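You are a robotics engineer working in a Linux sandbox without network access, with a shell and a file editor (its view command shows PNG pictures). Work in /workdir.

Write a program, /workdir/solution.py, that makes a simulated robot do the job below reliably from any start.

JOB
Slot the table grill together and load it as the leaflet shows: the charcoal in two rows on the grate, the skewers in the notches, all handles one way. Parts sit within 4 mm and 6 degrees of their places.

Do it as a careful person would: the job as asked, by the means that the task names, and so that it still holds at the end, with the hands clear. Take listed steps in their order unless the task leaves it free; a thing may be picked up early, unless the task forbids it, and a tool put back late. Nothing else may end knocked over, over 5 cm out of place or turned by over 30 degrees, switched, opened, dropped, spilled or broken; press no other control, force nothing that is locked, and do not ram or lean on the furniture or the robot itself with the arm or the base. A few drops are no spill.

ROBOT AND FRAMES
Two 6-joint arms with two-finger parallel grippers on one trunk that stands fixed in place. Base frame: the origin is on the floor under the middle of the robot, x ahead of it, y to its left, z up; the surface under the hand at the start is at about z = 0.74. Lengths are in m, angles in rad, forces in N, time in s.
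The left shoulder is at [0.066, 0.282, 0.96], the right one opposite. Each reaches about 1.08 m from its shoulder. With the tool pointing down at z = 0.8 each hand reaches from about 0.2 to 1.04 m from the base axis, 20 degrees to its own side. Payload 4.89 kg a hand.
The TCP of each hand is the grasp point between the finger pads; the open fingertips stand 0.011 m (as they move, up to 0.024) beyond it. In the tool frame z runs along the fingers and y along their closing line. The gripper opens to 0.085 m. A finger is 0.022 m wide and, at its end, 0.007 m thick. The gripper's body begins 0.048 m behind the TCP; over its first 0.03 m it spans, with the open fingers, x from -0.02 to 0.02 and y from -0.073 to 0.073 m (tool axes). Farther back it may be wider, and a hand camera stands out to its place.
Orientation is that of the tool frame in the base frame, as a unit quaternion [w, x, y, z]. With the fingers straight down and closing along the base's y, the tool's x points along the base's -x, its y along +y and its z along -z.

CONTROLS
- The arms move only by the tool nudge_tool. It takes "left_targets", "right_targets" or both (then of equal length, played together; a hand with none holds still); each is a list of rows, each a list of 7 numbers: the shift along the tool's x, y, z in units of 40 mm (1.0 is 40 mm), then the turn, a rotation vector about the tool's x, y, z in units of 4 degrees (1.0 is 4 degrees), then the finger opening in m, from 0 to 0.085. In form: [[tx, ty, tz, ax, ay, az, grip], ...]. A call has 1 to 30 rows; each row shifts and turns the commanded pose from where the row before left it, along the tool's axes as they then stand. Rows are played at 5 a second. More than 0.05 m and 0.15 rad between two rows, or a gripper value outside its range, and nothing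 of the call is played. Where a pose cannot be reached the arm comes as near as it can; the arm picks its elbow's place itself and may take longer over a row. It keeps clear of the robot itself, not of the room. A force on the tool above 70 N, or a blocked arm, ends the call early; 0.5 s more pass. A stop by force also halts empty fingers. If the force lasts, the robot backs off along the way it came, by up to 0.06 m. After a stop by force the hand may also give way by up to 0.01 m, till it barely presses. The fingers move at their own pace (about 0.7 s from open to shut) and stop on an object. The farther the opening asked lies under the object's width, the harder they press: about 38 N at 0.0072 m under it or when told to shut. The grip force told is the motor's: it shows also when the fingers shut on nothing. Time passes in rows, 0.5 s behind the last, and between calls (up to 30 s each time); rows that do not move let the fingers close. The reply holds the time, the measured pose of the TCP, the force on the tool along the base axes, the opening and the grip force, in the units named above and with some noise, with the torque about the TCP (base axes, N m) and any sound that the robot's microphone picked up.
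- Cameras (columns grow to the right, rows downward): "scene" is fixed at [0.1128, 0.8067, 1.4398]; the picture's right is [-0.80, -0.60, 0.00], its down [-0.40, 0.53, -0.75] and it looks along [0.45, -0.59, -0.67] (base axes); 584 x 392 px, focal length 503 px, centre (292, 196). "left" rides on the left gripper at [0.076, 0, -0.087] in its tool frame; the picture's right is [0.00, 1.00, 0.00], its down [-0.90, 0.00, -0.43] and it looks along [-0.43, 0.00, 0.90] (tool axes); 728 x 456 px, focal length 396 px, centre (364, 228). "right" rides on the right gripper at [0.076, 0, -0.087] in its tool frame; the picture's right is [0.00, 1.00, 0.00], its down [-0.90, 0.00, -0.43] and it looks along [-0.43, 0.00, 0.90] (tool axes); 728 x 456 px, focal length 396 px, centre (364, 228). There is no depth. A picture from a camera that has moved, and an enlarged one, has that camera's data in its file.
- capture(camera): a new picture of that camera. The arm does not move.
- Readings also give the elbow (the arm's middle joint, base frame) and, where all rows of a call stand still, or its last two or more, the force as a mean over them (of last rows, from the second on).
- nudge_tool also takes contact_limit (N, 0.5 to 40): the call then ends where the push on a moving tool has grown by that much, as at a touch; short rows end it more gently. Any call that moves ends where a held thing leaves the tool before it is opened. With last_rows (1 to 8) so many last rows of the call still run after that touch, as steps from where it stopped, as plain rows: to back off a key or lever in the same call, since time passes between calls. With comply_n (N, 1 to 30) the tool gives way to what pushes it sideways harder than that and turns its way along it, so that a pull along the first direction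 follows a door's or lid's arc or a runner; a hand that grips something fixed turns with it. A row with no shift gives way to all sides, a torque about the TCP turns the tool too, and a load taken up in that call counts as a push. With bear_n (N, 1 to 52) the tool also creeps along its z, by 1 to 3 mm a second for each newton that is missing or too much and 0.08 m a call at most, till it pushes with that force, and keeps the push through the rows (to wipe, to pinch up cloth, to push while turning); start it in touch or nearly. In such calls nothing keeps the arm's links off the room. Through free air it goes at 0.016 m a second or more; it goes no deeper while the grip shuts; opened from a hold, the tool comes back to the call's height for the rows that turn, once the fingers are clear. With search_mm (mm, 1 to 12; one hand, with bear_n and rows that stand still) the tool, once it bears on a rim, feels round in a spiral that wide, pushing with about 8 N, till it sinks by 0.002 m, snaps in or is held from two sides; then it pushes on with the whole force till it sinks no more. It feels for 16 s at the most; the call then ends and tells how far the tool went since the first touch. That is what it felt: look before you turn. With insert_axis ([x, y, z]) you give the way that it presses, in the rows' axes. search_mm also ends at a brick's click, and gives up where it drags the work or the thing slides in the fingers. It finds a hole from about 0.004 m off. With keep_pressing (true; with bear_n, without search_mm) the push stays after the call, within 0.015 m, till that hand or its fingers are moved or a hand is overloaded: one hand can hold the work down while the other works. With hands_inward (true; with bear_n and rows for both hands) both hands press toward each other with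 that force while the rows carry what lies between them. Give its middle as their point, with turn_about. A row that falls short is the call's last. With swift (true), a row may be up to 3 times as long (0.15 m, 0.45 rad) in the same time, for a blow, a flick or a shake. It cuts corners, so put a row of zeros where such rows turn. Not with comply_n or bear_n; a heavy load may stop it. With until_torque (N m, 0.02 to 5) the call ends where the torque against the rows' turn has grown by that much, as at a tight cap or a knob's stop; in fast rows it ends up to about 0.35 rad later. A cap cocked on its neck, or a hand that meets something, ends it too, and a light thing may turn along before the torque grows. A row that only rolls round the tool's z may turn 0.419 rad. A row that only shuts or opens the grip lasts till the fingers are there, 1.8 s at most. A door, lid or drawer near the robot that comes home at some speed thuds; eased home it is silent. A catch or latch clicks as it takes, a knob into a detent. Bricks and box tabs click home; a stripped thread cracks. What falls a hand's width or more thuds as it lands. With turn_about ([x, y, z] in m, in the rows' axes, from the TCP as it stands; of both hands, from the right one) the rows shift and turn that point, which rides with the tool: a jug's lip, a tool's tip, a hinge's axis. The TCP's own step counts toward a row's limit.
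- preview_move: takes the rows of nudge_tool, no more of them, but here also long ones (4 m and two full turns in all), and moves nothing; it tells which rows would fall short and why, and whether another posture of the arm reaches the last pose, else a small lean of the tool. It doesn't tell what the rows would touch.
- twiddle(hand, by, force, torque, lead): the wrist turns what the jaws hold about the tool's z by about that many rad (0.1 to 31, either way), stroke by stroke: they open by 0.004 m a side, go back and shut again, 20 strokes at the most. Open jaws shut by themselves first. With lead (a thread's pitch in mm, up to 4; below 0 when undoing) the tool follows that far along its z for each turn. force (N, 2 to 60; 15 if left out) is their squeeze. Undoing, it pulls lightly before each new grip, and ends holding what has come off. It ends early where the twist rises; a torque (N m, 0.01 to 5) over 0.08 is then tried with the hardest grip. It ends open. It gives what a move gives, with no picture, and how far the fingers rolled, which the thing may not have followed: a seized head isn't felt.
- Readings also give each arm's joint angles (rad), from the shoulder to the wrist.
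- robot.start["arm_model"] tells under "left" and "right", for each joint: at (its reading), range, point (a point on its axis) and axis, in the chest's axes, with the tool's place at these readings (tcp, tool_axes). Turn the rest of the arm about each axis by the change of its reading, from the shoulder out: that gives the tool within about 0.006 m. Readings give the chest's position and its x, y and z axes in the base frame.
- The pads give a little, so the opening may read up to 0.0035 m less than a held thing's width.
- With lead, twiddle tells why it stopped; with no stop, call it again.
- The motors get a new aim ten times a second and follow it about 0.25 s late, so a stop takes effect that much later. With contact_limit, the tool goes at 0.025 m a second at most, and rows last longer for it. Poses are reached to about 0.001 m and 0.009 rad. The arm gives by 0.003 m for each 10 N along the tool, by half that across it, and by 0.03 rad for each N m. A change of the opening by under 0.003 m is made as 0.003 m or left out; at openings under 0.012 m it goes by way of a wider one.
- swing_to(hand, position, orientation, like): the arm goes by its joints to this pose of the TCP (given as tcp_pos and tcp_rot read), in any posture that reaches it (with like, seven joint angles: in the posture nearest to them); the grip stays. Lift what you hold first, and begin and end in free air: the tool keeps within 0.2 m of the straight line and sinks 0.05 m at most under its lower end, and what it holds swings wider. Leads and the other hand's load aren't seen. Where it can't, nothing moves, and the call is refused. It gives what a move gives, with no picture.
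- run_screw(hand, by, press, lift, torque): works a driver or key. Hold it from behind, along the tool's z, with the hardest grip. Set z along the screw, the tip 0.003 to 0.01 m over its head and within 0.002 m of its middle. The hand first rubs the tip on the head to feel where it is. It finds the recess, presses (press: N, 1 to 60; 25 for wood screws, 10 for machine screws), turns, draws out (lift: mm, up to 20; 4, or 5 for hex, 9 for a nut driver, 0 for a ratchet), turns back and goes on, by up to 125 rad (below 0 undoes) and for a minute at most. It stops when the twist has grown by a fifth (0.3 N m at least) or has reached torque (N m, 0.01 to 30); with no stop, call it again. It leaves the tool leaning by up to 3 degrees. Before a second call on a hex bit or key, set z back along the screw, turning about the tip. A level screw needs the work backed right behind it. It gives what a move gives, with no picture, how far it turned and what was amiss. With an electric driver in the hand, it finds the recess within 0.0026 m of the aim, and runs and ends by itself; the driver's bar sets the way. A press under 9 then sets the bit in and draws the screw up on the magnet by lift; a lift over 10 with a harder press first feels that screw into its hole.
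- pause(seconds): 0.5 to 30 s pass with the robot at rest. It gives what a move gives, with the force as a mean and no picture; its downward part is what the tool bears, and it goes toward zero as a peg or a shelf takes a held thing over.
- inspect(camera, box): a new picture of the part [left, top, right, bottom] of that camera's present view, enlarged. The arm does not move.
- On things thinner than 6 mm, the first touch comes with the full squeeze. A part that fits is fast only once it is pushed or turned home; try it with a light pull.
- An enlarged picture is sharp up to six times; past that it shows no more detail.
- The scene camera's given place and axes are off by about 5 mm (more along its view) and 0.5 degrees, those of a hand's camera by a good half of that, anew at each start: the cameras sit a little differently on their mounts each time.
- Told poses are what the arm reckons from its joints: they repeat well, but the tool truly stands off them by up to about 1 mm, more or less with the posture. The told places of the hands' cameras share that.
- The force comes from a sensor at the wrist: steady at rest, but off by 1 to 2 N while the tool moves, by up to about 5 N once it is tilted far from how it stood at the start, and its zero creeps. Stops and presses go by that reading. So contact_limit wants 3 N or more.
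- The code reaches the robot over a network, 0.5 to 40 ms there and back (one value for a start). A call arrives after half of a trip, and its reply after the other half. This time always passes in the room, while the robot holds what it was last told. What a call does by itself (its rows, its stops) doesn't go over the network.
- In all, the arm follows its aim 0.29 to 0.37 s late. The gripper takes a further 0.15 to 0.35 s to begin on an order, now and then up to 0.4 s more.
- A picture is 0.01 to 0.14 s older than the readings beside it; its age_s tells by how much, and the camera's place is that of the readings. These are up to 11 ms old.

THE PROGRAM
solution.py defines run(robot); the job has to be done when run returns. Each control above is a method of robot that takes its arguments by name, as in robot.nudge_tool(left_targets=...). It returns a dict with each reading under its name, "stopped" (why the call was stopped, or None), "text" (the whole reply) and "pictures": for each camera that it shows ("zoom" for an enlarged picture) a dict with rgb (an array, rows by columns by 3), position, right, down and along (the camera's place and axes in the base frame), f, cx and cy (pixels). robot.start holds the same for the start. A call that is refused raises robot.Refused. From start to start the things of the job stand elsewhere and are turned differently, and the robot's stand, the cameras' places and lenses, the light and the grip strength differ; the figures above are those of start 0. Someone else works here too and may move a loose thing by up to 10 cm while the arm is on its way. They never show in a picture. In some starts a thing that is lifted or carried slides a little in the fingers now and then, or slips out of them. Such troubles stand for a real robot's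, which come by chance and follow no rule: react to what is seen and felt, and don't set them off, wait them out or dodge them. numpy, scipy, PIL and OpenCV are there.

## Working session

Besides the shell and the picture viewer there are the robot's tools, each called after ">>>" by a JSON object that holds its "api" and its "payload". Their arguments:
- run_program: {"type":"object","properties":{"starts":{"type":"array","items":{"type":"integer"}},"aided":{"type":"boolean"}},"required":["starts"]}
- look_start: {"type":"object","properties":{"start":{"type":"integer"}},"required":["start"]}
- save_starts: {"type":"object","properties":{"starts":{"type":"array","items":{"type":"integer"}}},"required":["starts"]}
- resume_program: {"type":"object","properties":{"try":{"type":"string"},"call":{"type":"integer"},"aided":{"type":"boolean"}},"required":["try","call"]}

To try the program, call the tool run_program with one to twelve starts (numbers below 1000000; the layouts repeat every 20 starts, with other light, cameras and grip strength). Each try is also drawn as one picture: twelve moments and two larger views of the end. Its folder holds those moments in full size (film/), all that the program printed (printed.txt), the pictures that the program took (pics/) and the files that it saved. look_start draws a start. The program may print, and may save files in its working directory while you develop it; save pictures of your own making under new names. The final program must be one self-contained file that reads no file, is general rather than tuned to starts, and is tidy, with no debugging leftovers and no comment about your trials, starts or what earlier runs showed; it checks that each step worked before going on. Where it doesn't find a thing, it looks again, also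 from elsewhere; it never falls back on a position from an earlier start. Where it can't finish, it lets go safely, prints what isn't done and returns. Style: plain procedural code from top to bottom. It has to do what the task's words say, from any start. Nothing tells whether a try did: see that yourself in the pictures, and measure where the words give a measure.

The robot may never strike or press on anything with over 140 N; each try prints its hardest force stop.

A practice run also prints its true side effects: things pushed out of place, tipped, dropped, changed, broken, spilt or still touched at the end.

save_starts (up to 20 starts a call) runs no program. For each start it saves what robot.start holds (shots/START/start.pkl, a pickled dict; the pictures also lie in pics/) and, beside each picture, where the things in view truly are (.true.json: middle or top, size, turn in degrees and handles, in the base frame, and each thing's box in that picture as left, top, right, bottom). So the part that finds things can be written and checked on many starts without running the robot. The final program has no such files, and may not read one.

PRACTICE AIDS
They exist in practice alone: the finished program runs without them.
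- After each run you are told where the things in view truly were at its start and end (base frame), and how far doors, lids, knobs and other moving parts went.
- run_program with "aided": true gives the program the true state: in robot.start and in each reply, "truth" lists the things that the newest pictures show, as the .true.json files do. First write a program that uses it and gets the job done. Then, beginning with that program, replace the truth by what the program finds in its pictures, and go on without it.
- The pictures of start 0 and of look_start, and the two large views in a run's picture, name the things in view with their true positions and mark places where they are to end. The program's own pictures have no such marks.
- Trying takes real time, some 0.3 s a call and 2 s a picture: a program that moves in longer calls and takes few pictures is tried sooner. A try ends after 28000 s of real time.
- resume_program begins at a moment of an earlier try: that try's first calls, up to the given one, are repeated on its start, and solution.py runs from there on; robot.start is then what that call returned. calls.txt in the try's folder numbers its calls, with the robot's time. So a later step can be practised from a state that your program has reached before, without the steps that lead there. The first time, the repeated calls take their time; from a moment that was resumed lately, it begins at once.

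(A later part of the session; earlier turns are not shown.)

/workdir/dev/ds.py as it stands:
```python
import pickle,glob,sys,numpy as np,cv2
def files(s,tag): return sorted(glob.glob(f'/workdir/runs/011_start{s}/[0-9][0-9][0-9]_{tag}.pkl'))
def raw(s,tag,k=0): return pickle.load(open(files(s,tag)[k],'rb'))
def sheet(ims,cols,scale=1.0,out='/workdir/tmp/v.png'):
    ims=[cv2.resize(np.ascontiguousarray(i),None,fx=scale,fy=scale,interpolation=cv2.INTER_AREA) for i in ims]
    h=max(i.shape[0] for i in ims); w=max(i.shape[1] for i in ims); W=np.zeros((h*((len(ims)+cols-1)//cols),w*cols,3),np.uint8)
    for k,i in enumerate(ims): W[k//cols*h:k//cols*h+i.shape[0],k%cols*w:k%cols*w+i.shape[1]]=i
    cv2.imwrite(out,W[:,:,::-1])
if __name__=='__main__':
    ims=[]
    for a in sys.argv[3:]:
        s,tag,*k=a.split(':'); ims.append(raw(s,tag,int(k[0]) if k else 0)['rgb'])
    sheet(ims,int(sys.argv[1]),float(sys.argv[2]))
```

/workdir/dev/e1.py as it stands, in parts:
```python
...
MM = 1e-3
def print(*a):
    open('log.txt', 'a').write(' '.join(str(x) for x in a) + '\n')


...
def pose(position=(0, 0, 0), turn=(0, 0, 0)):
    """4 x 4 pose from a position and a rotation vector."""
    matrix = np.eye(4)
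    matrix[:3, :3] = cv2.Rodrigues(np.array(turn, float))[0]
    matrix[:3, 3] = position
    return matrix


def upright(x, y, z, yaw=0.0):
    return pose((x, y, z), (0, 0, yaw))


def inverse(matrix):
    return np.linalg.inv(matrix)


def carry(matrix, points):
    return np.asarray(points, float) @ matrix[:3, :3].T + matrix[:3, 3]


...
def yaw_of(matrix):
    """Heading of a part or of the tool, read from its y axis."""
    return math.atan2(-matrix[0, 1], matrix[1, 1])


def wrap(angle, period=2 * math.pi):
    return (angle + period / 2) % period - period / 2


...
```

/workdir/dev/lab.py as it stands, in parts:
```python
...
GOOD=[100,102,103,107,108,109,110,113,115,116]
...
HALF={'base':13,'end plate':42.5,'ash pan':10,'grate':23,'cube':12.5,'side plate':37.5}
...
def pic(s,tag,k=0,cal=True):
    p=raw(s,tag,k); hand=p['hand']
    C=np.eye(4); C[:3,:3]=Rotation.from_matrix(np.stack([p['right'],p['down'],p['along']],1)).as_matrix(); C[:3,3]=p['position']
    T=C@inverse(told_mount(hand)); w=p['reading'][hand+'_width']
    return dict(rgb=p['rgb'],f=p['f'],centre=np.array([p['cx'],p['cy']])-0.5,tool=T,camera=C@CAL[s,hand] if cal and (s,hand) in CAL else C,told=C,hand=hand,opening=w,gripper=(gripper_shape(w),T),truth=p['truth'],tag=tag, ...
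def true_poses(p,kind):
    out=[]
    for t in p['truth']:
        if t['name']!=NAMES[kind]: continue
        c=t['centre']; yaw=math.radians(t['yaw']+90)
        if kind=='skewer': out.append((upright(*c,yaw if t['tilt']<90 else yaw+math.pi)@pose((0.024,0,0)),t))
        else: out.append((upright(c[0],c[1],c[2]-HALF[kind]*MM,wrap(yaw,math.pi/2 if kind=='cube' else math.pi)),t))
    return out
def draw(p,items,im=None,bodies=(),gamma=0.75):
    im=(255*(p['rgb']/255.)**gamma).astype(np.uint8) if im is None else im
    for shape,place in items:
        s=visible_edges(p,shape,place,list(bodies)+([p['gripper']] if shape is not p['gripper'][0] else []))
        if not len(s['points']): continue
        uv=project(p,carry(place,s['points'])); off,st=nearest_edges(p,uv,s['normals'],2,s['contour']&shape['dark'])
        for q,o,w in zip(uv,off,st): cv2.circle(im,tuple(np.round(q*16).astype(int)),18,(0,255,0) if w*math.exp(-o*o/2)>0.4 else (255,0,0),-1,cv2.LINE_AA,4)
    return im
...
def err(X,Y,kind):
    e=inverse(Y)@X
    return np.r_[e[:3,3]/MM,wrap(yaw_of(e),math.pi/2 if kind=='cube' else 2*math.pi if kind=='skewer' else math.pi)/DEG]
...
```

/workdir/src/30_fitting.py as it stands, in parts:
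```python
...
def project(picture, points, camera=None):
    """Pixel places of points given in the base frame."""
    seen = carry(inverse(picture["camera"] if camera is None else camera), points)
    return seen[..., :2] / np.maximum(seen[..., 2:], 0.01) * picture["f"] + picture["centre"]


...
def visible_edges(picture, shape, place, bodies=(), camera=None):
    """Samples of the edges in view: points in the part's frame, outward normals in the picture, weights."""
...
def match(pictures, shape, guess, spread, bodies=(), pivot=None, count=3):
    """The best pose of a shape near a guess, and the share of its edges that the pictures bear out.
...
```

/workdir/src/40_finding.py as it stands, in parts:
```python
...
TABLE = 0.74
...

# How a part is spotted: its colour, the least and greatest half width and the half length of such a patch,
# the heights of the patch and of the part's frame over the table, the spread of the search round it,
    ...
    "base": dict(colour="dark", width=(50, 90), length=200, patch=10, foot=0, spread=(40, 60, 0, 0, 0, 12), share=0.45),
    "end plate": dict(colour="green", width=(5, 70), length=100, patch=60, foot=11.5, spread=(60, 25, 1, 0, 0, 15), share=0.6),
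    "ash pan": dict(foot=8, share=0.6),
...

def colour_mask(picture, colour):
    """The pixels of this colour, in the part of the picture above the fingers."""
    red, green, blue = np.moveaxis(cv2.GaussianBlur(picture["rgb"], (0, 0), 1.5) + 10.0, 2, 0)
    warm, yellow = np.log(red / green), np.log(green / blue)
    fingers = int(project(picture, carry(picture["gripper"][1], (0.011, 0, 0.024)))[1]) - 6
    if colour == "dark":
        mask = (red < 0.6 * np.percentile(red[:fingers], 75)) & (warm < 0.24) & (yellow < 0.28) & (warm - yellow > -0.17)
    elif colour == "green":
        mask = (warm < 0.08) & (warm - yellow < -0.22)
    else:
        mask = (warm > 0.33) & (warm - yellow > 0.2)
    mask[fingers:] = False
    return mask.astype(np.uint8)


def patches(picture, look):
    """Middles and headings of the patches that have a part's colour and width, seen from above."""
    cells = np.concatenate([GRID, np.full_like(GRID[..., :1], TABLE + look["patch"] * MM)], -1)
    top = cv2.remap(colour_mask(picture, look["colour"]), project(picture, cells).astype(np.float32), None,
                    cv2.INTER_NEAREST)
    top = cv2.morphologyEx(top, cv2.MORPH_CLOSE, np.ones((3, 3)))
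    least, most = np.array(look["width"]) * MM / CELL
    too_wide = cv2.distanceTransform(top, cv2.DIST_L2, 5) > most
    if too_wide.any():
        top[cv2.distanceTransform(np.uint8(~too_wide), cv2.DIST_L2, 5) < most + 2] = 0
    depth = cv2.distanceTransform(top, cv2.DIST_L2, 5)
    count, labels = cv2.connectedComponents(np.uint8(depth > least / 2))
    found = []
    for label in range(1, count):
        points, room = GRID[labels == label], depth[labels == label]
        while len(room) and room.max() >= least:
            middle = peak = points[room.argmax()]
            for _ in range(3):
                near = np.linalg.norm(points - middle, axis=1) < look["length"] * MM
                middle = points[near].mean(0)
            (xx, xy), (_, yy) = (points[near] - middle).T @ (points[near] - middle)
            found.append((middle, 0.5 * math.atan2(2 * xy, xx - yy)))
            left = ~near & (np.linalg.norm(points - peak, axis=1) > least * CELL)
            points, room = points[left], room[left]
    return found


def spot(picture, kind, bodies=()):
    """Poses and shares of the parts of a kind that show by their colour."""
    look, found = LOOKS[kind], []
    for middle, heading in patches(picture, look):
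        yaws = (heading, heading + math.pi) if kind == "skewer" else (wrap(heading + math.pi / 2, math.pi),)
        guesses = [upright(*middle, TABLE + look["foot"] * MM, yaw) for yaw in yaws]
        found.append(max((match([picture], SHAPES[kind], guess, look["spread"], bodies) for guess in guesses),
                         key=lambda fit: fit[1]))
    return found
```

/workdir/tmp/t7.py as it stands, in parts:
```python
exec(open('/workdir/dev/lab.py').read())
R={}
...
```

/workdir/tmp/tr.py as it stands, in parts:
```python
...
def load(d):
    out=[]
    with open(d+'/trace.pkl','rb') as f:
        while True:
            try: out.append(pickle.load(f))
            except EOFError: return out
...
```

View /workdir/tmp/v.png

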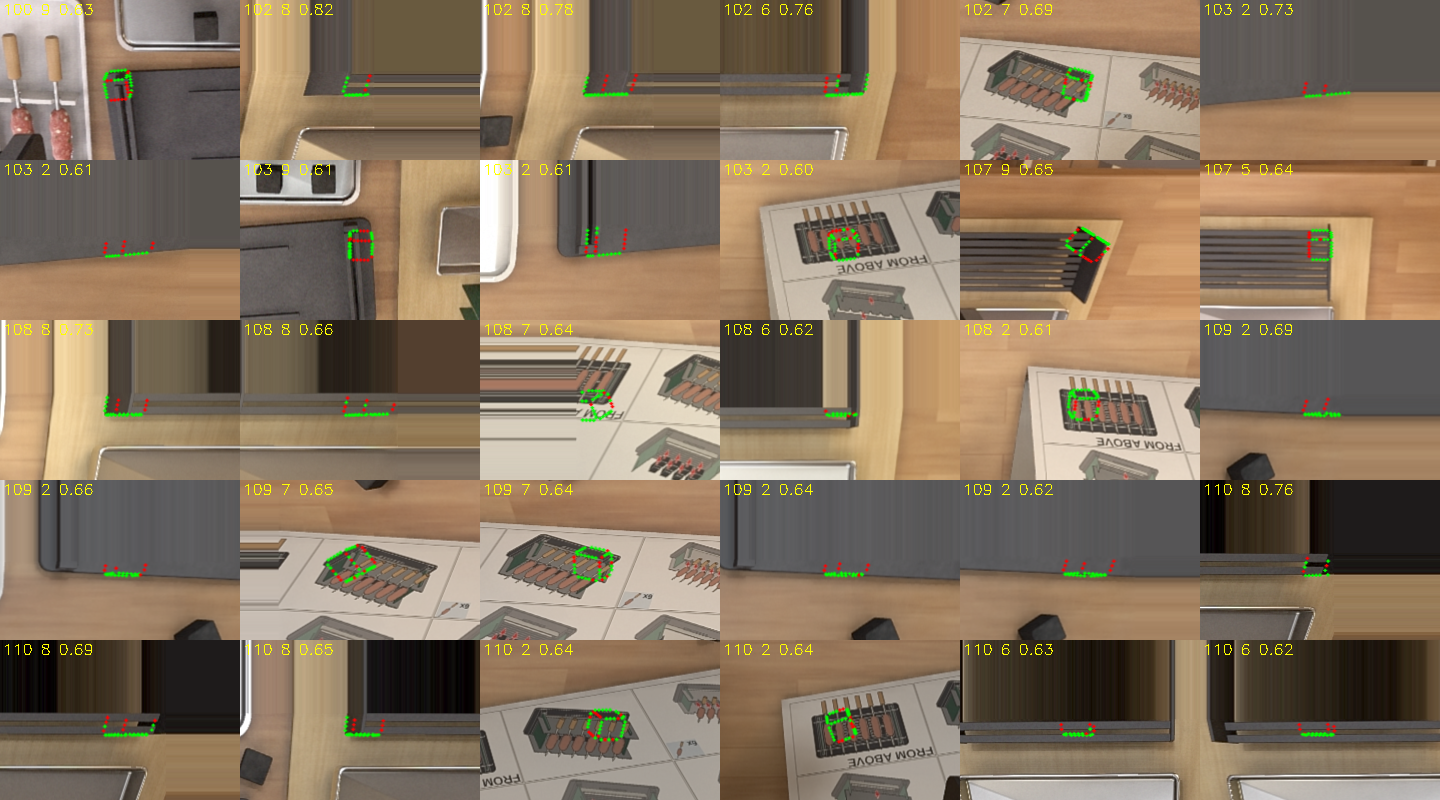

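```bash
cd /workdir; python - <<'E'
p='src/40_finding.py'; s=open(p).read()
i=s.index('# How a part is spotted'); j=s.index('def colour_mask')
s=s[:i]+'''# How a part is spotted (mm and degrees). core: half sizes and height of a patch on it; foot: the height of its
# frame over the table; spread: how far it is sought round a guess; trust: the rating that counts as found;
# width: the least and greatest half width of its coloured patch.
LOOKS = {
    "base": dict(core=(60, 90, 10), foot=0, spread=(40, 60, 0, 0, 0, 12), trust=0.4, colour="dark", width=(50, 90)),
    "end plate": dict(core=(0, 40, 70), foot=11.5, spread=(45, 25, 1, 0, 0, 15), trust=0.55, colour="green", width=(5, 70)),
    "ash pan": dict(core=(40, 100, 20), foot=8, spread=(50, 50, 1, 0, 0, 25), trust=0.6),
    "grate": dict(core=(33, 80, 22), foot=6, spread=(25, 40, 3, 0, 0, 12), trust=0.4, colour="dark", width=(20, 50)),
    "cube": dict(core=(8, 8, 20), foot=3, spread=(12, 12, 4, 0, 0, 45), trust=0.68, colour="dark", width=(8, 30)),
    "side plate": dict(core=(0, 130, 70), foot=11.5, spread=(25, 20, 1, 0, 0, 4), trust=0.55),
    "skewer": dict(core=(28, 4, 4), foot=16, spread=(15, 6, 7, 0, 5, 8), trust=0.55, colour="red", width=(6, 20)),
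}


'''+s[j:]
i=s.index('def colour_mask'); j=s.index('def patches')
s=s[:i]+'''def colour_mask(picture, colour):
    """The pixels of this colour (None for any) in the part of the picture above the fingers."""
    masks = picture.setdefault("masks", {})
    if not masks:
        red, green, blue = np.moveaxis(cv2.GaussianBlur(picture["rgb"], (0, 0), 1.5) + 10.0, 2, 0)
        warm, yellow = np.log(red / green), np.log(green / blue)
        fingers = int(project(picture, carry(picture["gripper"][1], (0.011, 0, 0.024)))[1]) - 6
        masks[None] = np.indices(red.shape)[0] < fingers
        masks["dark"] = (red < 0.6 * np.percentile(red[:fingers], 75)) & (warm < 0.24) & (yellow - warm < 0.17)
        masks["green"] = (warm < 0.12) & (yellow - warm > 0.18)
        masks["red"] = (warm > 0.33) & (warm - yellow > 0.2)
    return np.uint8(masks[colour] & masks[None])


def core_share(picture, kind, place, coloured=True):
    """How much of a part's core is in view and has the part's colour."""
    half_x, half_y, height = LOOKS[kind]["core"]
    core = np.array(list(itertools.product(np.linspace(-half_x, half_x, 8), np.linspace(-half_y, half_y, 8), [height])))
    spots = project(picture, carry(place, core * MM)).astype(np.float32)
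    mask = colour_mask(picture, LOOKS[kind].get("colour") if coloured else None)
    return min(1.0, cv2.remap(mask, spots[None], None, cv2.INTER_NEAREST).mean() / 0.9)


'''+s[j:]
s=s.replace('TABLE + look["patch"] * MM','TABLE + (look["foot"] + look["core"][2] - 4) * MM')
s=s.replace('< look["length"] * MM','< (1.5 * max(look["core"][:2]) + 8) * MM')
i=s.index('def spot(')
s=s[:i]+'''def guesses_by_colour(picture, kind):
    look = LOOKS[kind]
    return [upright(*middle, TABLE + look["foot"] * MM, yaw) for middle, heading in patches(picture, look)
            for yaw in ((heading, heading + math.pi) if kind == "skewer" else (wrap(heading + math.pi / 2, math.pi),))]


def guesses_round(centre, kind, reach_x, reach_y):
    """Guesses that cover the surroundings of a pose, out to the reaches (mm)."""
    look = LOOKS[kind]
    lines = [np.arange(-(reach // (2 * step)), reach // (2 * step) + 1) * 2 * step * MM
             for reach, step in zip((reach_x + look["spread"][0], reach_y + look["spread"][1]), look["spread"])]
    level = upright(*centre[:2, 3], TABLE + look["foot"] * MM, yaw_of(centre))
    return [level @ pose((x, y, 0)) for x, y in itertools.product(*lines)]


def spot(picture, kind, guesses):
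    """The parts of a kind that the picture shows near the guesses: dicts of kind, pose and rating."""
    found = []
    for guess in guesses:
        if core_share(picture, kind, guess, coloured=False) > 0.6:
            place, share = match([picture], SHAPES[kind], guess, LOOKS[kind]["spread"])
            found.append(dict(kind=kind, pose=place, rating=share * core_share(picture, kind, place)))
    return [part for part in found if part["rating"] > LOOKS[kind]["trust"]]


def clash(first, second):
    """Whether two sightings of a kind are too near each other to be two things."""
    apart = abs(carry(inverse(first["pose"]), second["pose"][:3, 3])[:2]) / MM
    return (apart < np.array(LOOKS[first["kind"]]["core"][:2]) * 1.5 + (8, 8)).all()


def best_apart(parts):
    """The sightings, best first, without the weaker of any two that clash."""
    kept = []
    for part in sorted(parts, key=lambda part: -part["rating"]):
        if not any(other["kind"] == part["kind"] and clash(other, part) for other in kept):
            kept.append(part)
    return kept
'''
open(p,'w').write(s)
E
cat > tmp/t8.py <<'E'
exec(open('/workdir/dev/lab.py').read())
ims=[]
for kind in sys.argv[1:]:
  t0=time.time(); print(kind); LOOKS[kind]['trust']-=0.12
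  for s in GOOD:
    P=[pic(s,'survey',k) for k in range(10)]; T=[]; L=[]
    for p in P:
        for X,t in true_poses(p,kind):
            if all(np.linalg.norm((X-Y)[:3,3])>0.004 for Y in T): T.append(X)
    rack=true_poses(P[6],'end plate')[0][0]
    for k,p in enumerate(P):
        G=guesses_by_colour(p,kind) if 'colour' in LOOKS[kind] else []
        if 'plate' in kind: G+=guesses_round(rack,kind,130,0)
        if 'pan' in kind: G+=guesses_round(rack,kind,200,100)
        L+=[dict(f,k=k) for f in spot(p,kind,G)]
    L=best_apart(L); out=[]
    for f in L:
        ok=any(np.linalg.norm((f['pose']-Y)[:2,3])<0.008 for Y in T); out.append('%.2f%s'%(f['rating'],'*' if ok else ''))
        if not ok and (kind!='skewer' or f['rating']<0.7):
            p=P[f['k']]; im=cv2.getRectSubPix(draw(p,[(SHAPES[kind],f['pose'])]),(360,220),tuple(project(p,f['pose'][:3,3]))); cv2.putText(im,'%d %d %.2f'%(s,f['k'],f['rating']),(2,14),0,.5,(255,255,0)); ims.append(im)
    print('  ',s,len(T),*out[:11])
  print('%.1fs'%((time.time()-t0)/10))
if ims: sheet(ims[:16],4)
E
python tmp/t8.py base grate cube 'end plate' 'side plate' 'ash pan'; python tmp/t8.py skewer
```

```text
base
   100 1 0.69*
   102 1 0.69*
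   103 1 0.67*
   107 1 0.63*
   108 1 0.69*
   109 1 0.68*
   110 1 0.73*
   113 1 0.71*
   115 1 0.64*
   116 1 0.66*
1.0s
grate
   100 1 0.88*
   102 1 0.82*
   103 1 0.84*
   107 1 0.62*
   108 1 0.77*
   109 1 0.90*
   110 1 0.80*
   113 1 0.77*
   115 1 0.56*
   116 1 0.89*
1.4s
cube
   100 8 0.97* 0.94* 0.94* 0.92* 0.90* 0.89* 0.88* 0.86* 0.63 0.57
   102 8 0.96* 0.95* 0.93* 0.93* 0.93* 0.92* 0.92* 0.84* 0.76 0.72
   103 8 0.97* 0.95* 0.95* 0.94* 0.94* 0.94* 0.94* 0.94* 0.61 0.58 0.58
   107 8 0.92* 0.92* 0.90* 0.90* 0.89* 0.88* 0.87* 0.85* 0.64
   108 8 0.97* 0.94* 0.94* 0.93* 0.93* 0.92* 0.91* 0.91* 0.61 0.57 0.57
   109 8 0.95* 0.94* 0.94* 0.94* 0.94* 0.93* 0.93* 0.92* 0.58
   110 8 0.97* 0.96* 0.95* 0.95* 0.94* 0.93* 0.93* 0.92* 0.74 0.59 0.58
   113 8 0.96* 0.96* 0.96* 0.95* 0.94* 0.93* 0.89* 0.86* 0.69 0.63 0.61
   115 8 0.94* 0.94* 0.92* 0.91* 0.91* 0.89* 0.88* 0.88* 0.59 0.57
   116 8 0.96* 0.95* 0.94* 0.94* 0.93* 0.93* 0.91* 0.91* 0.61
3.9s
end plate
   100 2 0.85*
   102 2 0.87* 0.85*
   103 2 0.87* 0.87*
   107 2 0.87* 0.81*
   108 2 0.89*
   109 2 0.93* 0.88*
   110 2 0.93* 0.89*
   113 2 0.91* 0.88*
   115 2 0.79*
   116 2 0.91* 0.88*
1.0s
side plate
   100 2 0.83*
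   102 2 0.81* 0.56 0.45
   103 2 0.89* 0.45
   107 2 0.79* 0.45
   108 2 0.82* 0.46 0.45
   109 2 0.88* 0.86* 0.47 0.46
   110 2 0.86* 0.48 0.45
   113 2 0.87* 0.57 0.51
   115 2 0.75* 0.72*
   116 2 0.86* 0.46 0.46
1.3s
ash pan
   100 1 0.68* 0.61 0.49
   102 1 0.80* 0.75 0.51
   103 1 0.81* 0.65 0.50
   107 1 0.71*
   108 1 0.82* 0.67
   109 1 0.75 0.74* 0.58
   110 1 0.82* 0.70 0.52
   113 1 0.83* 0.67
   115 1 0.69* 0.49
   116 1 0.87* 0.67 0.53
2.0s
skewer
   100 1 0.86 0.84 0.82* 0.82 0.81 0.80
   102 1 0.88* 0.86 0.86 0.80 0.80 0.79
   103 1 0.87 0.85* 0.85 0.85 0.85 0.85
   107 1 0.83* 0.77 0.75 0.75 0.73 0.61
   108 1 0.86 0.86 0.85 0.85 0.84* 0.65
   109 1 0.90 0.84 0.82* 0.82 0.81 0.76
   110 1 0.86* 0.84 0.82 0.81 0.80 0.76
   113 2 0.88* 0.87 0.86 0.86 0.86* 0.85
   115 1 0.83 0.82 0.80 0.80* 0.80 0.77
   116 1 0.87 0.86* 0.85 0.85 0.84 0.71
3.3s
```

View /workdir/tmp/v.png

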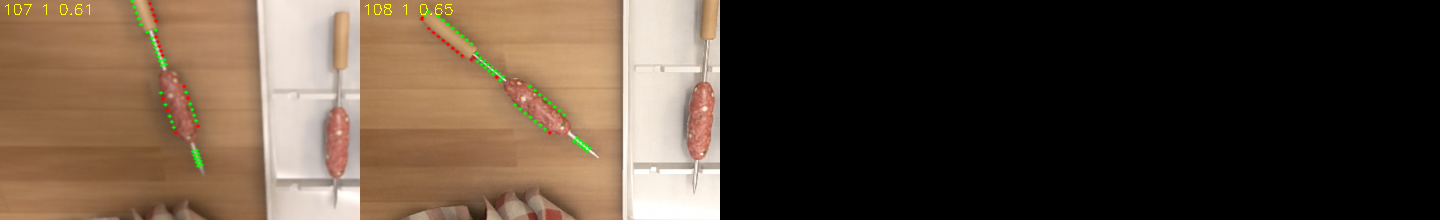

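```bash
cd /workdir; python tmp/t8.py 'ash pan' >/dev/null
```

```text
(no output)
```

View /workdir/tmp/v.png

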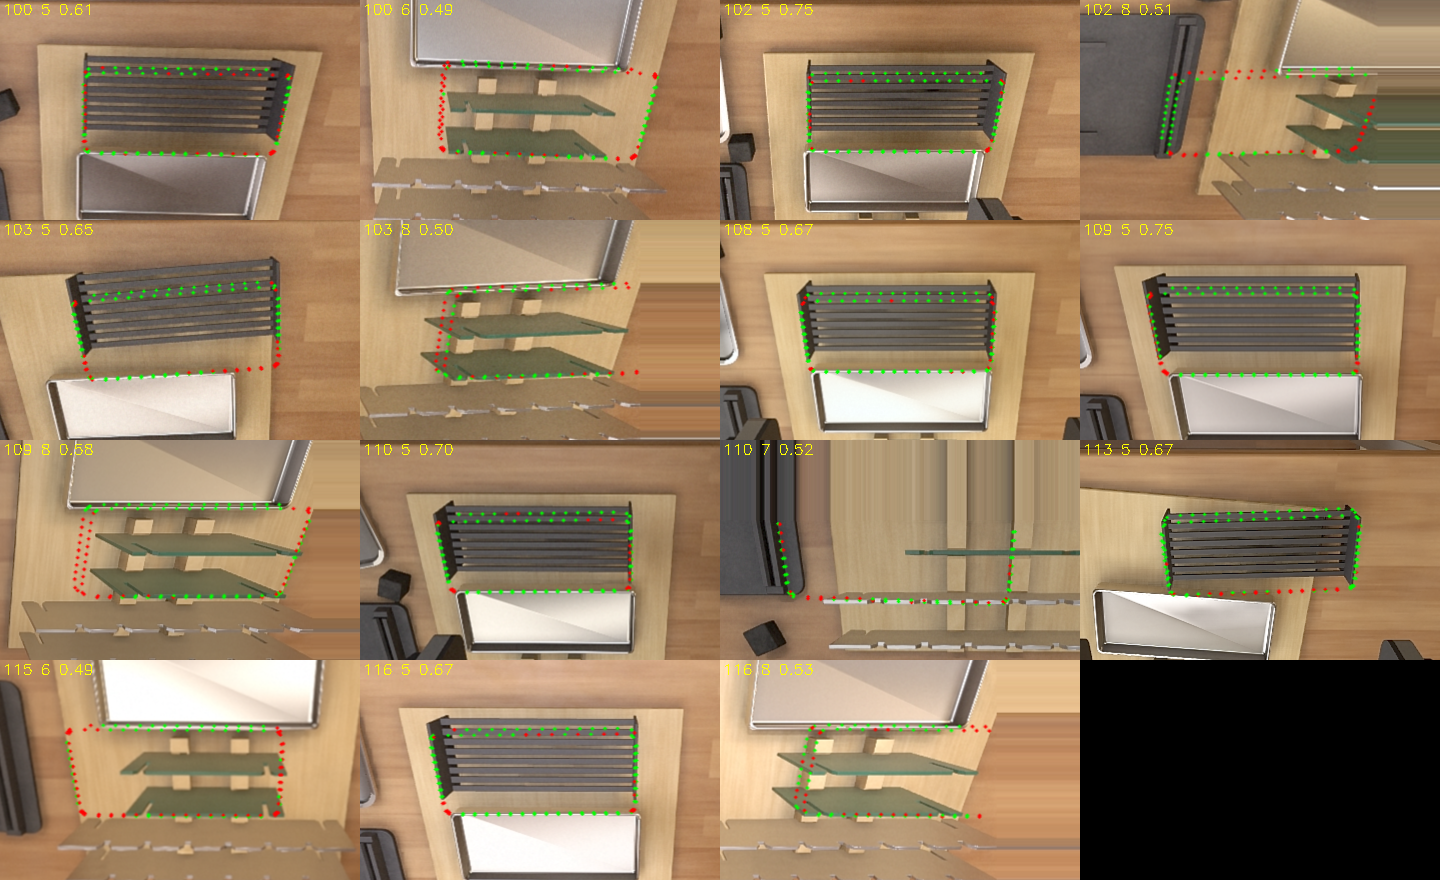

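```bash
cd /workdir; python - <<'E'
p='src/40_finding.py'; s=open(p).read()
s=s.replace('''"ash pan": dict(core=(40, 100, 20), foot=8, spread=(50, 50, 1, 0, 0, 25), trust=0.6),''','''"ash pan": dict(core=(28, 85, 4), foot=8, spread=(50, 50, 1, 0, 0, 25), trust=0.55, colour="plain"),''')
s=s.replace('''trust=0.55, colour="red"''','''trust=0.45, colour="red"''')
s=s.replace('''        masks["red"] =''','''        masks["plain"] = cv2.morphologyEx(np.log(red + 15), cv2.MORPH_GRADIENT, np.ones((5, 5))) < 0.12
        masks["red"] =''')
open(p,'w').write(s)
E
sed -i "s/if 'colour' in LOOKS\[kind\]/if 'width' in LOOKS[kind]/" tmp/t8.py; python tmp/t8.py 'ash pan'
cat > tmp/t9.py <<'E'
exec(open('/workdir/dev/lab.py').read())
PLAN=[("end plate",(0,y,10),-90) for y in(-112,112)]+[("ash pan",(0,0,10),0),("grate",(0,0,12),0)]+[("cube",(x,y,35.5),0) for x in (18,-18) for y in(-64.5,64.5,-21.5,21.5)]+[("side plate",(x,0,30),0) for x in(50,-50)]+[("skewer",(0,90,95),0)]
PLAN=[(k,upright(*np.array(c)*MM,a*DEG)) for k,c,a in PLAN]
def cen(kind,X): return carry(X,(-0.024,0,0) if kind=='skewer' else (0,0,HALF[kind]*MM))
ims=[]
for tag,k,n,idx in (('ends_done',0,2,(0,1)),('pan_placed',0,3,(2,)),('grate_done',0,4,(2,3)),('cubes_done',0,12,range(4,12)),('sides_done',0,14,(12,)),('sides_done',1,14,(13,)),('skewer_done',0,15,(14,))):
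    EB=[];QB=[];E=[];Q=[]
    for s in GOOD:
        if not files(s,tag): continue
        p=pic(s,tag,k); B0=CAL[s,p['hand'],'B']; TB=true_poses(p,'base')
        bodies=[(SHAPES[a],B0@L) for a,L in PLAN[:n]]
        B,q=match([p],SHAPES['base'],B0@upright(.001,-.001,0,.005),(5,5,0,0,0,2),bodies); EB.append(err(B,B0,'base')); QB.append(q)
        for i in idx:
            kind,L=PLAN[i]; G=B@L; T=true_poses(p,kind)
            if not T: continue
            Y,t=min(T,key=lambda e:np.linalg.norm((e[0]-G)[:3,3]))
            if np.linalg.norm((Y-G)[:2,3])>0.02: 
                X,q=match([p],SHAPES[kind],G,(8,8,8,6,4,8),[(SHAPES['base'],B)]+bodies[:i]+bodies[i+1:]); print('   absent',s,kind,'%.2f'%q); continue
            sp={'cube':(8,8,1,0,0,15),'skewer':(8,8,8,0,6,5)}.get(kind,(6,6,9,7,4,4))
            X,q=match([p],SHAPES[kind],G,sp,[(SHAPES['base'],B)]+bodies[:i]+bodies[i+1:],pivot=G@pose((0,0,HALF.get(kind,0)*MM)))
            e=np.r_[B[:3,:3].T@(cen(kind,X)-t['centre'])/MM,err(X,Y,kind)[3],math.acos(X[2,2])/DEG-t['tilt']]; E.append(e); Q.append(q)
            if abs(e).max()>2.5: print('   bad',s,kind,e,'%.2f'%q,'true',carry(inverse(B),t['centre'])/MM,t['tilt']); ims.append(draw(p,[(SHAPES[kind],X)]))
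    E=np.array(E); print(tag,'base',abs(np.array(EB)).max(0),np.percentile(QB,[0,50]),'| part med',np.median(E,0),'sd',1.48*np.median(abs(E-np.median(E,0)),0),np.percentile(Q,[0,10,50]))
sheet(ims[:6],2)
E
python tmp/t9.py | head -60
```

```text
ash pan
   100 1 0.81*
   102 1 0.80* 0.45
   103 1 0.87*
   107 1 0.71*
   108 1 0.82*
   109 1 0.86*
   110 1 0.82*
   113 1 0.83* 0.47 0.43
   115 1 0.72*
   116 1 0.90*
2.3s
   bad 100 end plate [-0.31  1.19 -2.66 -0.38  0.29] 0.87 true [  1.23 111.58  53.  ] 0
   bad 102 end plate [ 0.77  0.22 -2.52  0.04  0.41] 0.86 true [  0.2  112.41  53.  ] 0
   bad 107 end plate [ 1.44 -0.76 -2.59  0.66  0.6 ] 0.84 true [  -1.99 -111.95   53.  ] 0
   bad 107 end plate [ 0.61  0.54 -3.07  0.15  0.47] 0.84 true [  0.64 112.33  53.  ] 0
   bad 108 end plate [ 0.3   0.82 -2.71  0.13  0.33] 0.88 true [  1.26 111.92  53.  ] 0
   bad 113 end plate [ 1.73  1.63 -3.68 -0.67 -1.44] 0.89 true [ -3.15 111.78  59.  ] 6
   bad 115 end plate [ 0.88 -3.11 -4.62  0.26 -1.34] 0.78 true [  -3.67 -110.94   59.  ] 6
   bad 115 end plate [ 0.59  0.65 -5.3  -0.73 -1.26] 0.77 true [ -4.36 113.33  59.  ] 6
ends_done base [0.45 0.44 0.   0.16] [0.55 0.67] | part med [ 0.43  0.23 -2.15  0.02  0.24] sd [0.52 0.77 0.8  0.26 0.7 ] [0.77 0.79 0.88]
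   bad 100 ash pan [-0.56  3.77 -1.67  0.58  0.95] 0.93 true [-0.06 -1.15 20.  ] 0
   bad 103 ash pan [ 0.41  2.98 -1.51  0.08  0.73] 0.93 true [-1.04 -0.09 20.  ] 0
   bad 108 ash pan [ 0.15  3.33 -1.45  0.07  0.58] 0.89 true [-0.42 -0.62 20.  ] 0
   bad 116 ash pan [ 1.22  3.84 -2.45  0.59  0.86] 0.88 true [-2.37  0.73 20.  ] 0
pan_placed base [0.17 0.76 0.   0.08] [0.58 0.64] | part med [ 0.15  2.41 -1.58  0.45  0.86] sd [0.43 0.84 0.32 0.34 0.3 ] [0.83 0.83 0.88]
   bad 100 grate [ 0.67 -0.71 -4.03 -0.22  2.59] 0.84 true [ 0.75 -1.64 37.  ] 0
   bad 102 ash pan [ 0.9   0.21 -3.73 -0.15  0.64] 0.93 true [-0.12  0.17 20.  ] 0
   bad 103 ash pan [ 1.29  0.27 -3.52 -0.06  1.06] 0.91 true [-0.91 -0.41 20.  ] 0
   bad 103 grate [ 0.36 -0.76 -3.87  0.39  3.06] 0.86 true [ 0.08 -0.49 37.  ] 0
   absent 107 grate 0.22
   bad 108 ash pan [ 2.98  3.67 -8.3  -0.26  0.45] 0.89 true [-0.6  -1.26 20.  ] 0
   bad 108 grate [ 0.28 -1.48 -3.68  0.27  3.64] 0.87 true [ 0.39 -0.25 37.  ] 0
   bad 110 ash pan [ 0.8   0.2  -3.17  0.25  1.02] 0.92 true [ 0.14 -0.62 20.  ] 0
   bad 110 grate [ 0.2  -0.88 -3.53  0.13  3.32] 0.85 true [ 1.14 -0.62 37.  ] 0
   absent 113 ash pan 0.41
   bad 113 grate [ 0.4   1.58 -3.52 -0.36  1.14] 0.61 true [-1.46  0.12 33.  ] 0
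   bad 115 ash pan [ 0.7  -1.18 -2.66  0.04  1.63] 0.79 true [-0.76  3.17 20.  ] 0
   bad 115 grate [ 0.22 -0.32 -3.81 -0.24  3.74] 0.83 true [ 0.24  3.23 37.  ] 0
   bad 116 ash pan [ 1.5  -0.27 -3.79  0.45  1.08] 0.92 true [-1.46  0.26 20.  ] 0
   bad 116 grate [ 1.9  -1.5  -3.62  0.33  2.7 ] 0.86 true [-3.45 -0.77 37.  ] 0
grate_done base [0.26 0.4  0.   0.08] [0.5  0.66] | part med [ 0.68 -0.47 -3.53  0.06  1.11] sd [0.64 0.99 0.52 0.4  0.92] [0.61 0.82 0.86]
   bad 107 cube [ -4.37   5.47  21.94 -12.83   0.  ] 0.52 true [ 18.4  -67.87  26.  ] 0
   bad 107 cube [-5.15 -3.24 21.95 -0.73  0.  ] 0.50 true [17.56 60.13 26.  ] 0
   bad 107 cube [-5.87  1.44 21.93 -4.85  0.  ] 0.56 true [ 16.58 -23.73  26.  ] 0
   bad 107 cube [-5.3  -1.16 21.95  4.78  0.  ] 0.54 true [18.86 19.95 26.  ] 0
   bad 107 cube [-2.94  6.43 21.99  0.08  0.  ] 0.54 true [-16.22 -65.4   26.  ] 0
   bad 107 cube [-2.28 -6.33 21.97  0.49  0.  ] 0.51 true [-22.81  67.89  26.  ] 0
   bad 107 cube [-2.54  0.48 21.98 -0.09  0.  ] 0.57 true [-19.3  -19.41  26.  ] 0
   bad 107 cube [-2.   -1.96 21.98 -1.46  0.  ] 0.51 true [-21.71  21.63  26.  ] 0
   bad 113 cube [-1.06  1.34  3.95 -0.58  0.  ] 0.91 true [ 17.93 -65.9   44.  ] 0
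   bad 113 cube [-1.44 -0.51  3.89  0.12  0.  ] 0.86 true [16.56 62.75 44.  ] 0
   bad 113 cube [-0.53 -0.05  4.   -0.1   0.  ] 0.80 true [ 16.99 -21.73  44.  ] 0
   bad 113 cube [-1.11 -0.83  4.    0.21  0.  ] 0.83 true [17.39 19.57 44.  ] 0
   bad 113 cube [-1.86  0.87  4.04 -0.37  0.  ] 0.65 true [-18.29 -65.94  44.  ] 0
   bad 113 cube [-0.52 -1.13  4.    0.55  0.  ] 0.70 true [-19.   65.8  44. ] 0
   absent 113 cube 0.42
   absent 113 cube 0.47
cubes_done base [0.33 0.2  0.   0.04] [0.54 0.67] | part med [-0.2   0.07  0.04 -0.07  0.  ] sd [0.63 0.68 0.04 0.54 0.  ] [0.5  0.63 0.83]
   bad 110 side plate [ 2.93  0.93 -5.06  0.79 -1.33] 0.70 true [49.98  4.97 86.  ] 6
   bad 113 side plate [  5.78   0.44 -11.5    0.08   1.04] 0.58 true [50.19 -3.99 89.  ] 6
sides_done base [0.35 0.4  0.   0.07] [0.47 0.63] | part med [ 0.24  0.35 -0.49  0.08  0.09] sd [1.1  0.59 0.39 0.2  0.44] [0.58 0.69 0.87]
   bad 110 side plate [  6.27   1.76 -23.38  -3.72   1.79] 0.29 true [-50.26   2.9  101.  ] 4
sides_done base [0.29 0.51 0.   0.15] [0.55 0.64] | part med [ 0.24  0.07 -0.01 -0.09  0.03] sd [0.64 0.59 0.42 0.32 0.23] [0.29 0.76 0.9 ]
   bad 102 skewer [ 1.2  -1.89  3.2  -0.45  1.02] 0.73 true [-23.98  90.89  95.  ] 0
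   bad 103 skewer [ 0.58  0.62  0.75  1.56 -6.  ] 0.76 true [-23.82  88.98  99.  ] 6
   bad 107 skewer [-1.25 -1.24  3.69  0.62  0.71] 0.66 true [-22.33  90.32  95.  ] 0
   absent 110 skewer 0.27
   bad 113 skewer [  1.35   6.97 -16.42   8.85 -17.38] 0.70 true [-25.69  86.68 115.  ] 20
   bad 115 skewer [ 1.7   2.48 -9.56 -1.66 -4.31] 0.72 true [-23.42  90.92 104.  ] 6
   bad 116 skewer [ 1.53  1.41 -2.29  2.22 -5.52] 0.68 true [-23.96  90.7   99.  ] 6
skewer_done base [6.06 1.16 0.   0.26] [0.12 0.62] | part med [ 0.92  0.23  0.54  0.36 -2.11] sd [0.77 1.98 4.06 1.57 4.41] [0.66 0.67 0.73]
```

```bash
cd /workdir; python - <<'E'
s=open('tmp/t9.py').read()
s=s.replace('("grate",(0,0,12),0)','("grate",(0,0,14),0)').replace('35.5','35.7')
s=s.replace("for tag,k,n,idx in (('ends_done',0,2,(0,1)),('pan_placed',0,3,(2,)),('grate_done',0,4,(2,3)),('cubes_done',0,12,range(4,12)),('sides_done',0,14,(12,)),('sides_done',1,14,(13,)),('skewer_done',0,15,(14,))):",
"for tag,t2,k,n,idx in (('ends_done','ends_done',1,2,(0,1)),('ends_done','end1_placed',0,2,(1,)),('pan_placed','grate_done',0,3,(2,)),('grate_done','grate_done',1,4,(3,)),('grate_done','grate_placed',0,4,(3,)),('cubes_done','cubes_done',1,12,range(4,12)),('sides_done','sides_done',1,14,(12,13)),('skewer_done','skewer_done',1,15,(14,)),('skewer_done','skewer_placed',0,15,(14,))):")
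s=s.replace("if not files(s,tag): continue","if not files(s,tag) or s in (107,113) or s in (103,110,115,116) and n>12: continue")
s=s.replace("p=pic(s,tag,k);","p=pic(s,tag,0); p2=pic(s,t2,k);").replace("match([p],","match([p,p2],")
open('tmp/t9.py','w').write(s)
E
python tmp/t9.py | head -40; python - <<'E'
import pickle,glob,numpy as np
S=[pickle.load(open(f,'rb')) for f in sorted(glob.glob('/workdir/shots/*/start.pkl'))]
for k in ('chest position','left_tcp_pos','right_tcp_pos'):
    a=np.array([s[k] for s in S]); print(k,a.min(0),a.max(0))
print(S[0]['arm_model']['left'].keys() if isinstance(S[0]['arm_model']['left'],dict) else S[0]['arm_model']['left'][0]); print(str(S[0]['arm_model']['left'])[:700])
E
```

```text
   bad 100 end plate [-0.33  1.04 -2.53 -0.29  0.16] 0.86 true [  1.54 111.45  53.  ] 0
   bad 115 end plate [ 0.12 -0.54 -2.57 -0.16 -0.2 ] 0.73 true [ -4.41 113.6   59.  ] 6
ends_done base [0.32 0.34 0.   0.07] [0.56 0.66] | part med [ 0.09  0.11 -1.25 -0.   -0.14] sd [0.49 0.55 0.48 0.19 0.45] [0.73 0.78 0.86]
ends_done base [0.22 0.42 0.   0.1 ] [0.59 0.66] | part med [ 0.02  0.1  -1.22 -0.03  0.22] sd [0.52 0.34 0.23 0.18 0.2 ] [0.75 0.8  0.88]
   bad 109 ash pan [ 1.18  2.32 -4.47  1.48  3.32] 0.75 true [-0.43  0.33 20.  ] 0
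   bad 110 ash pan [ 1.5   2.11 -4.55  1.47  3.48] 0.75 true [ 0.06 -0.52 20.  ] 0
   bad 115 ash pan [-0.75 -1.59  3.74 -0.07  1.55] 0.64 true [-0.8   3.13 20.  ] 0
   bad 116 ash pan [ 1.47  4.78 -3.18  0.6   1.77] 0.72 true [-2.42  0.34 20.  ] 0
pan_placed base [0.17 0.32 0.   0.07] [0.54 0.65] | part med [ 0.4   2.08 -1.68  0.29  1.13] sd [1.16 0.95 1.73 0.48 0.89] [0.64 0.7  0.75]
   bad 102 grate [ 0.64 -3.36 -0.59  0.2   0.97] 0.77 true [-0.14  0.11 37.  ] 0
grate_done base [0.27 0.39 0.   0.08] [0.53 0.66] | part med [ 0.04 -0.14 -0.45  0.1   0.45] sd [0.86 1.31 0.74 0.16 0.37] [0.74 0.75 0.77]
   bad 116 grate [ 1.24 -2.57 -0.58  0.26  0.29] 0.76 true [-3.41 -0.57 37.  ] 0
grate_done base [0.23 0.34 0.   0.06] [0.55 0.67] | part med [-0.23 -1.59 -0.43  0.03  0.94] sd [0.31 1.   0.37 0.17 0.49] [0.7  0.72 0.76]
cubes_done base [0.2  0.3  0.   0.03] [0.52 0.65] | part med [-0.15  0.12  0.24 -0.01  0.  ] sd [0.53 0.52 0.06 0.48 0.  ] [0.62 0.72 0.81]
   bad 100 side plate [ 1.36  0.39  0.22 -0.15  3.44] 0.74 true [-50.11  -0.56  67.  ] 0
   bad 109 side plate [ 2.79 -0.58  0.16  0.14  4.03] 0.78 true [-50.29   1.2   67.  ] 0
sides_done base [0.12 0.48 0.   0.1 ] [0.6  0.63] | part med [-0.01  0.04  0.08  0.05  0.24] sd [0.65 0.55 0.18 0.26 0.17] [0.74 0.77 0.86]
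   bad 100 skewer [-1.43 -1.04  2.77 -0.29  0.84] 0.65 true [-24.15  90.31  95.  ] 0
   bad 102 skewer [ 0.89 -3.32  6.89  0.81  4.18] 0.58 true [-24.05  91.06  95.  ] 0
skewer_done base [0.02 0.53 0.   0.01] [0.61 0.69] | part med [-1.27 -1.04  2.77 -0.29  0.84] sd [0.24 0.19 1.03 0.45 0.72] [0.58 0.59 0.61]
skewer_done base [0.35 0.17 0.   0.14] [0.62 0.65] | part med [-0.81 -0.83  1.26 -0.54  2.07] sd [1.1  0.21 1.43 1.43 0.62] [0.56 0.57 0.61]
chest position [-3.000e-04 -1.000e-04  9.598e-01] [1.000e-04 3.000e-04 9.601e-01]
left_tcp_pos [0.517  0.0991 0.9871] [0.6996 0.3605 1.0807]
right_tcp_pos [ 0.4991 -0.4571  0.9839] [ 0.7107 -0.0939  1.0878]
dict_keys(['at', 'range', 'point', 'axis', 'slides', 'tcp', 'tool_axes'])
{'at': [-0.04451, 0.2227, 0.0, 1.70239, 1.9251, 1.56975, -0.04468], 'range': [[-2.96706, 2.96706], [-1.65806, 1.95477], [0.0, 0.0], [0.03491, 2.86234], [-1.15192, 4.76475], [-2.96706, 2.96706], [-3.05433, 3.05433]], 'point': [[0.06, 0.42, 0.0], [0.0661, 0.2821, 0.0], [0.0661, 0.2821, 0.0], [0.1541, 0.4172, 0.4145], [0.5214, 0.4335, 0.2785], [0.527, 0.3066, 0.2785], [0.6269, 0.311, 0.1785]], 'axis': [[0.0, 0.0, -1.0], [-0.0444, 0.999, 0.0], [0.0, 0.0, 0.0], [-0.0444, 0.999, 0.0], [0.0444, -0.999, 0.0], [0.999, 0.0444, 0.0], [0.0, 0.001, 1.0]], 'slides': [False, False, False, False, False, False, False], 'tcp': [0.6269, 0.3108, 0.0365], 'tool_axes': [[-1.0, 0.0002, 0.0], [0.0002, 1.0, -0.001],
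```

```bash
cd /workdir; cat > tmp/t5.py <<'E'
exec(open('/workdir/dev/lab.py').read())
def crop(p,kind,X,size,up,at=(0,0,0.012),bodies=()):
    c=project(p,carry(X,at)); big=cv2.resize((255*(p['rgb']/255.)**0.8).astype(np.uint8),None,fx=up,fy=up,interpolation=cv2.INTER_CUBIC)
    s=visible_edges(p,SHAPES[kind],X,[p['gripper'],*bodies]); uv=(project(p,carry(X,s['points']))+0.5)*up-0.5
    for q in uv: cv2.circle(big,tuple(np.round(q).astype(int)),2,(0,255,0),-1)
    return cv2.getRectSubPix(big,size,tuple(c*up))
if __name__=='__main__' and len(sys.argv)==1:
  ims=[]
  for s,t,kind in((110,'pan_placed','ash pan'),(108,'grate_done','ash pan'),(102,'skewer_done','skewer'),(100,'skewer_placed','skewer')):
    p=pic(s,t); B=CAL[s,p['hand'],'B']; X=B@upright(0,0,0.010) if 'pan' in kind else B@upright(0,0.0905,0.095)
    ims.append(crop(p,kind,X,(720,620),2.0,(-0.03,0,0) if kind=='skewer' else (0,0,0)))
  sheet(ims,2)
E
python tmp/t5.py
```

```text
(no output)
```

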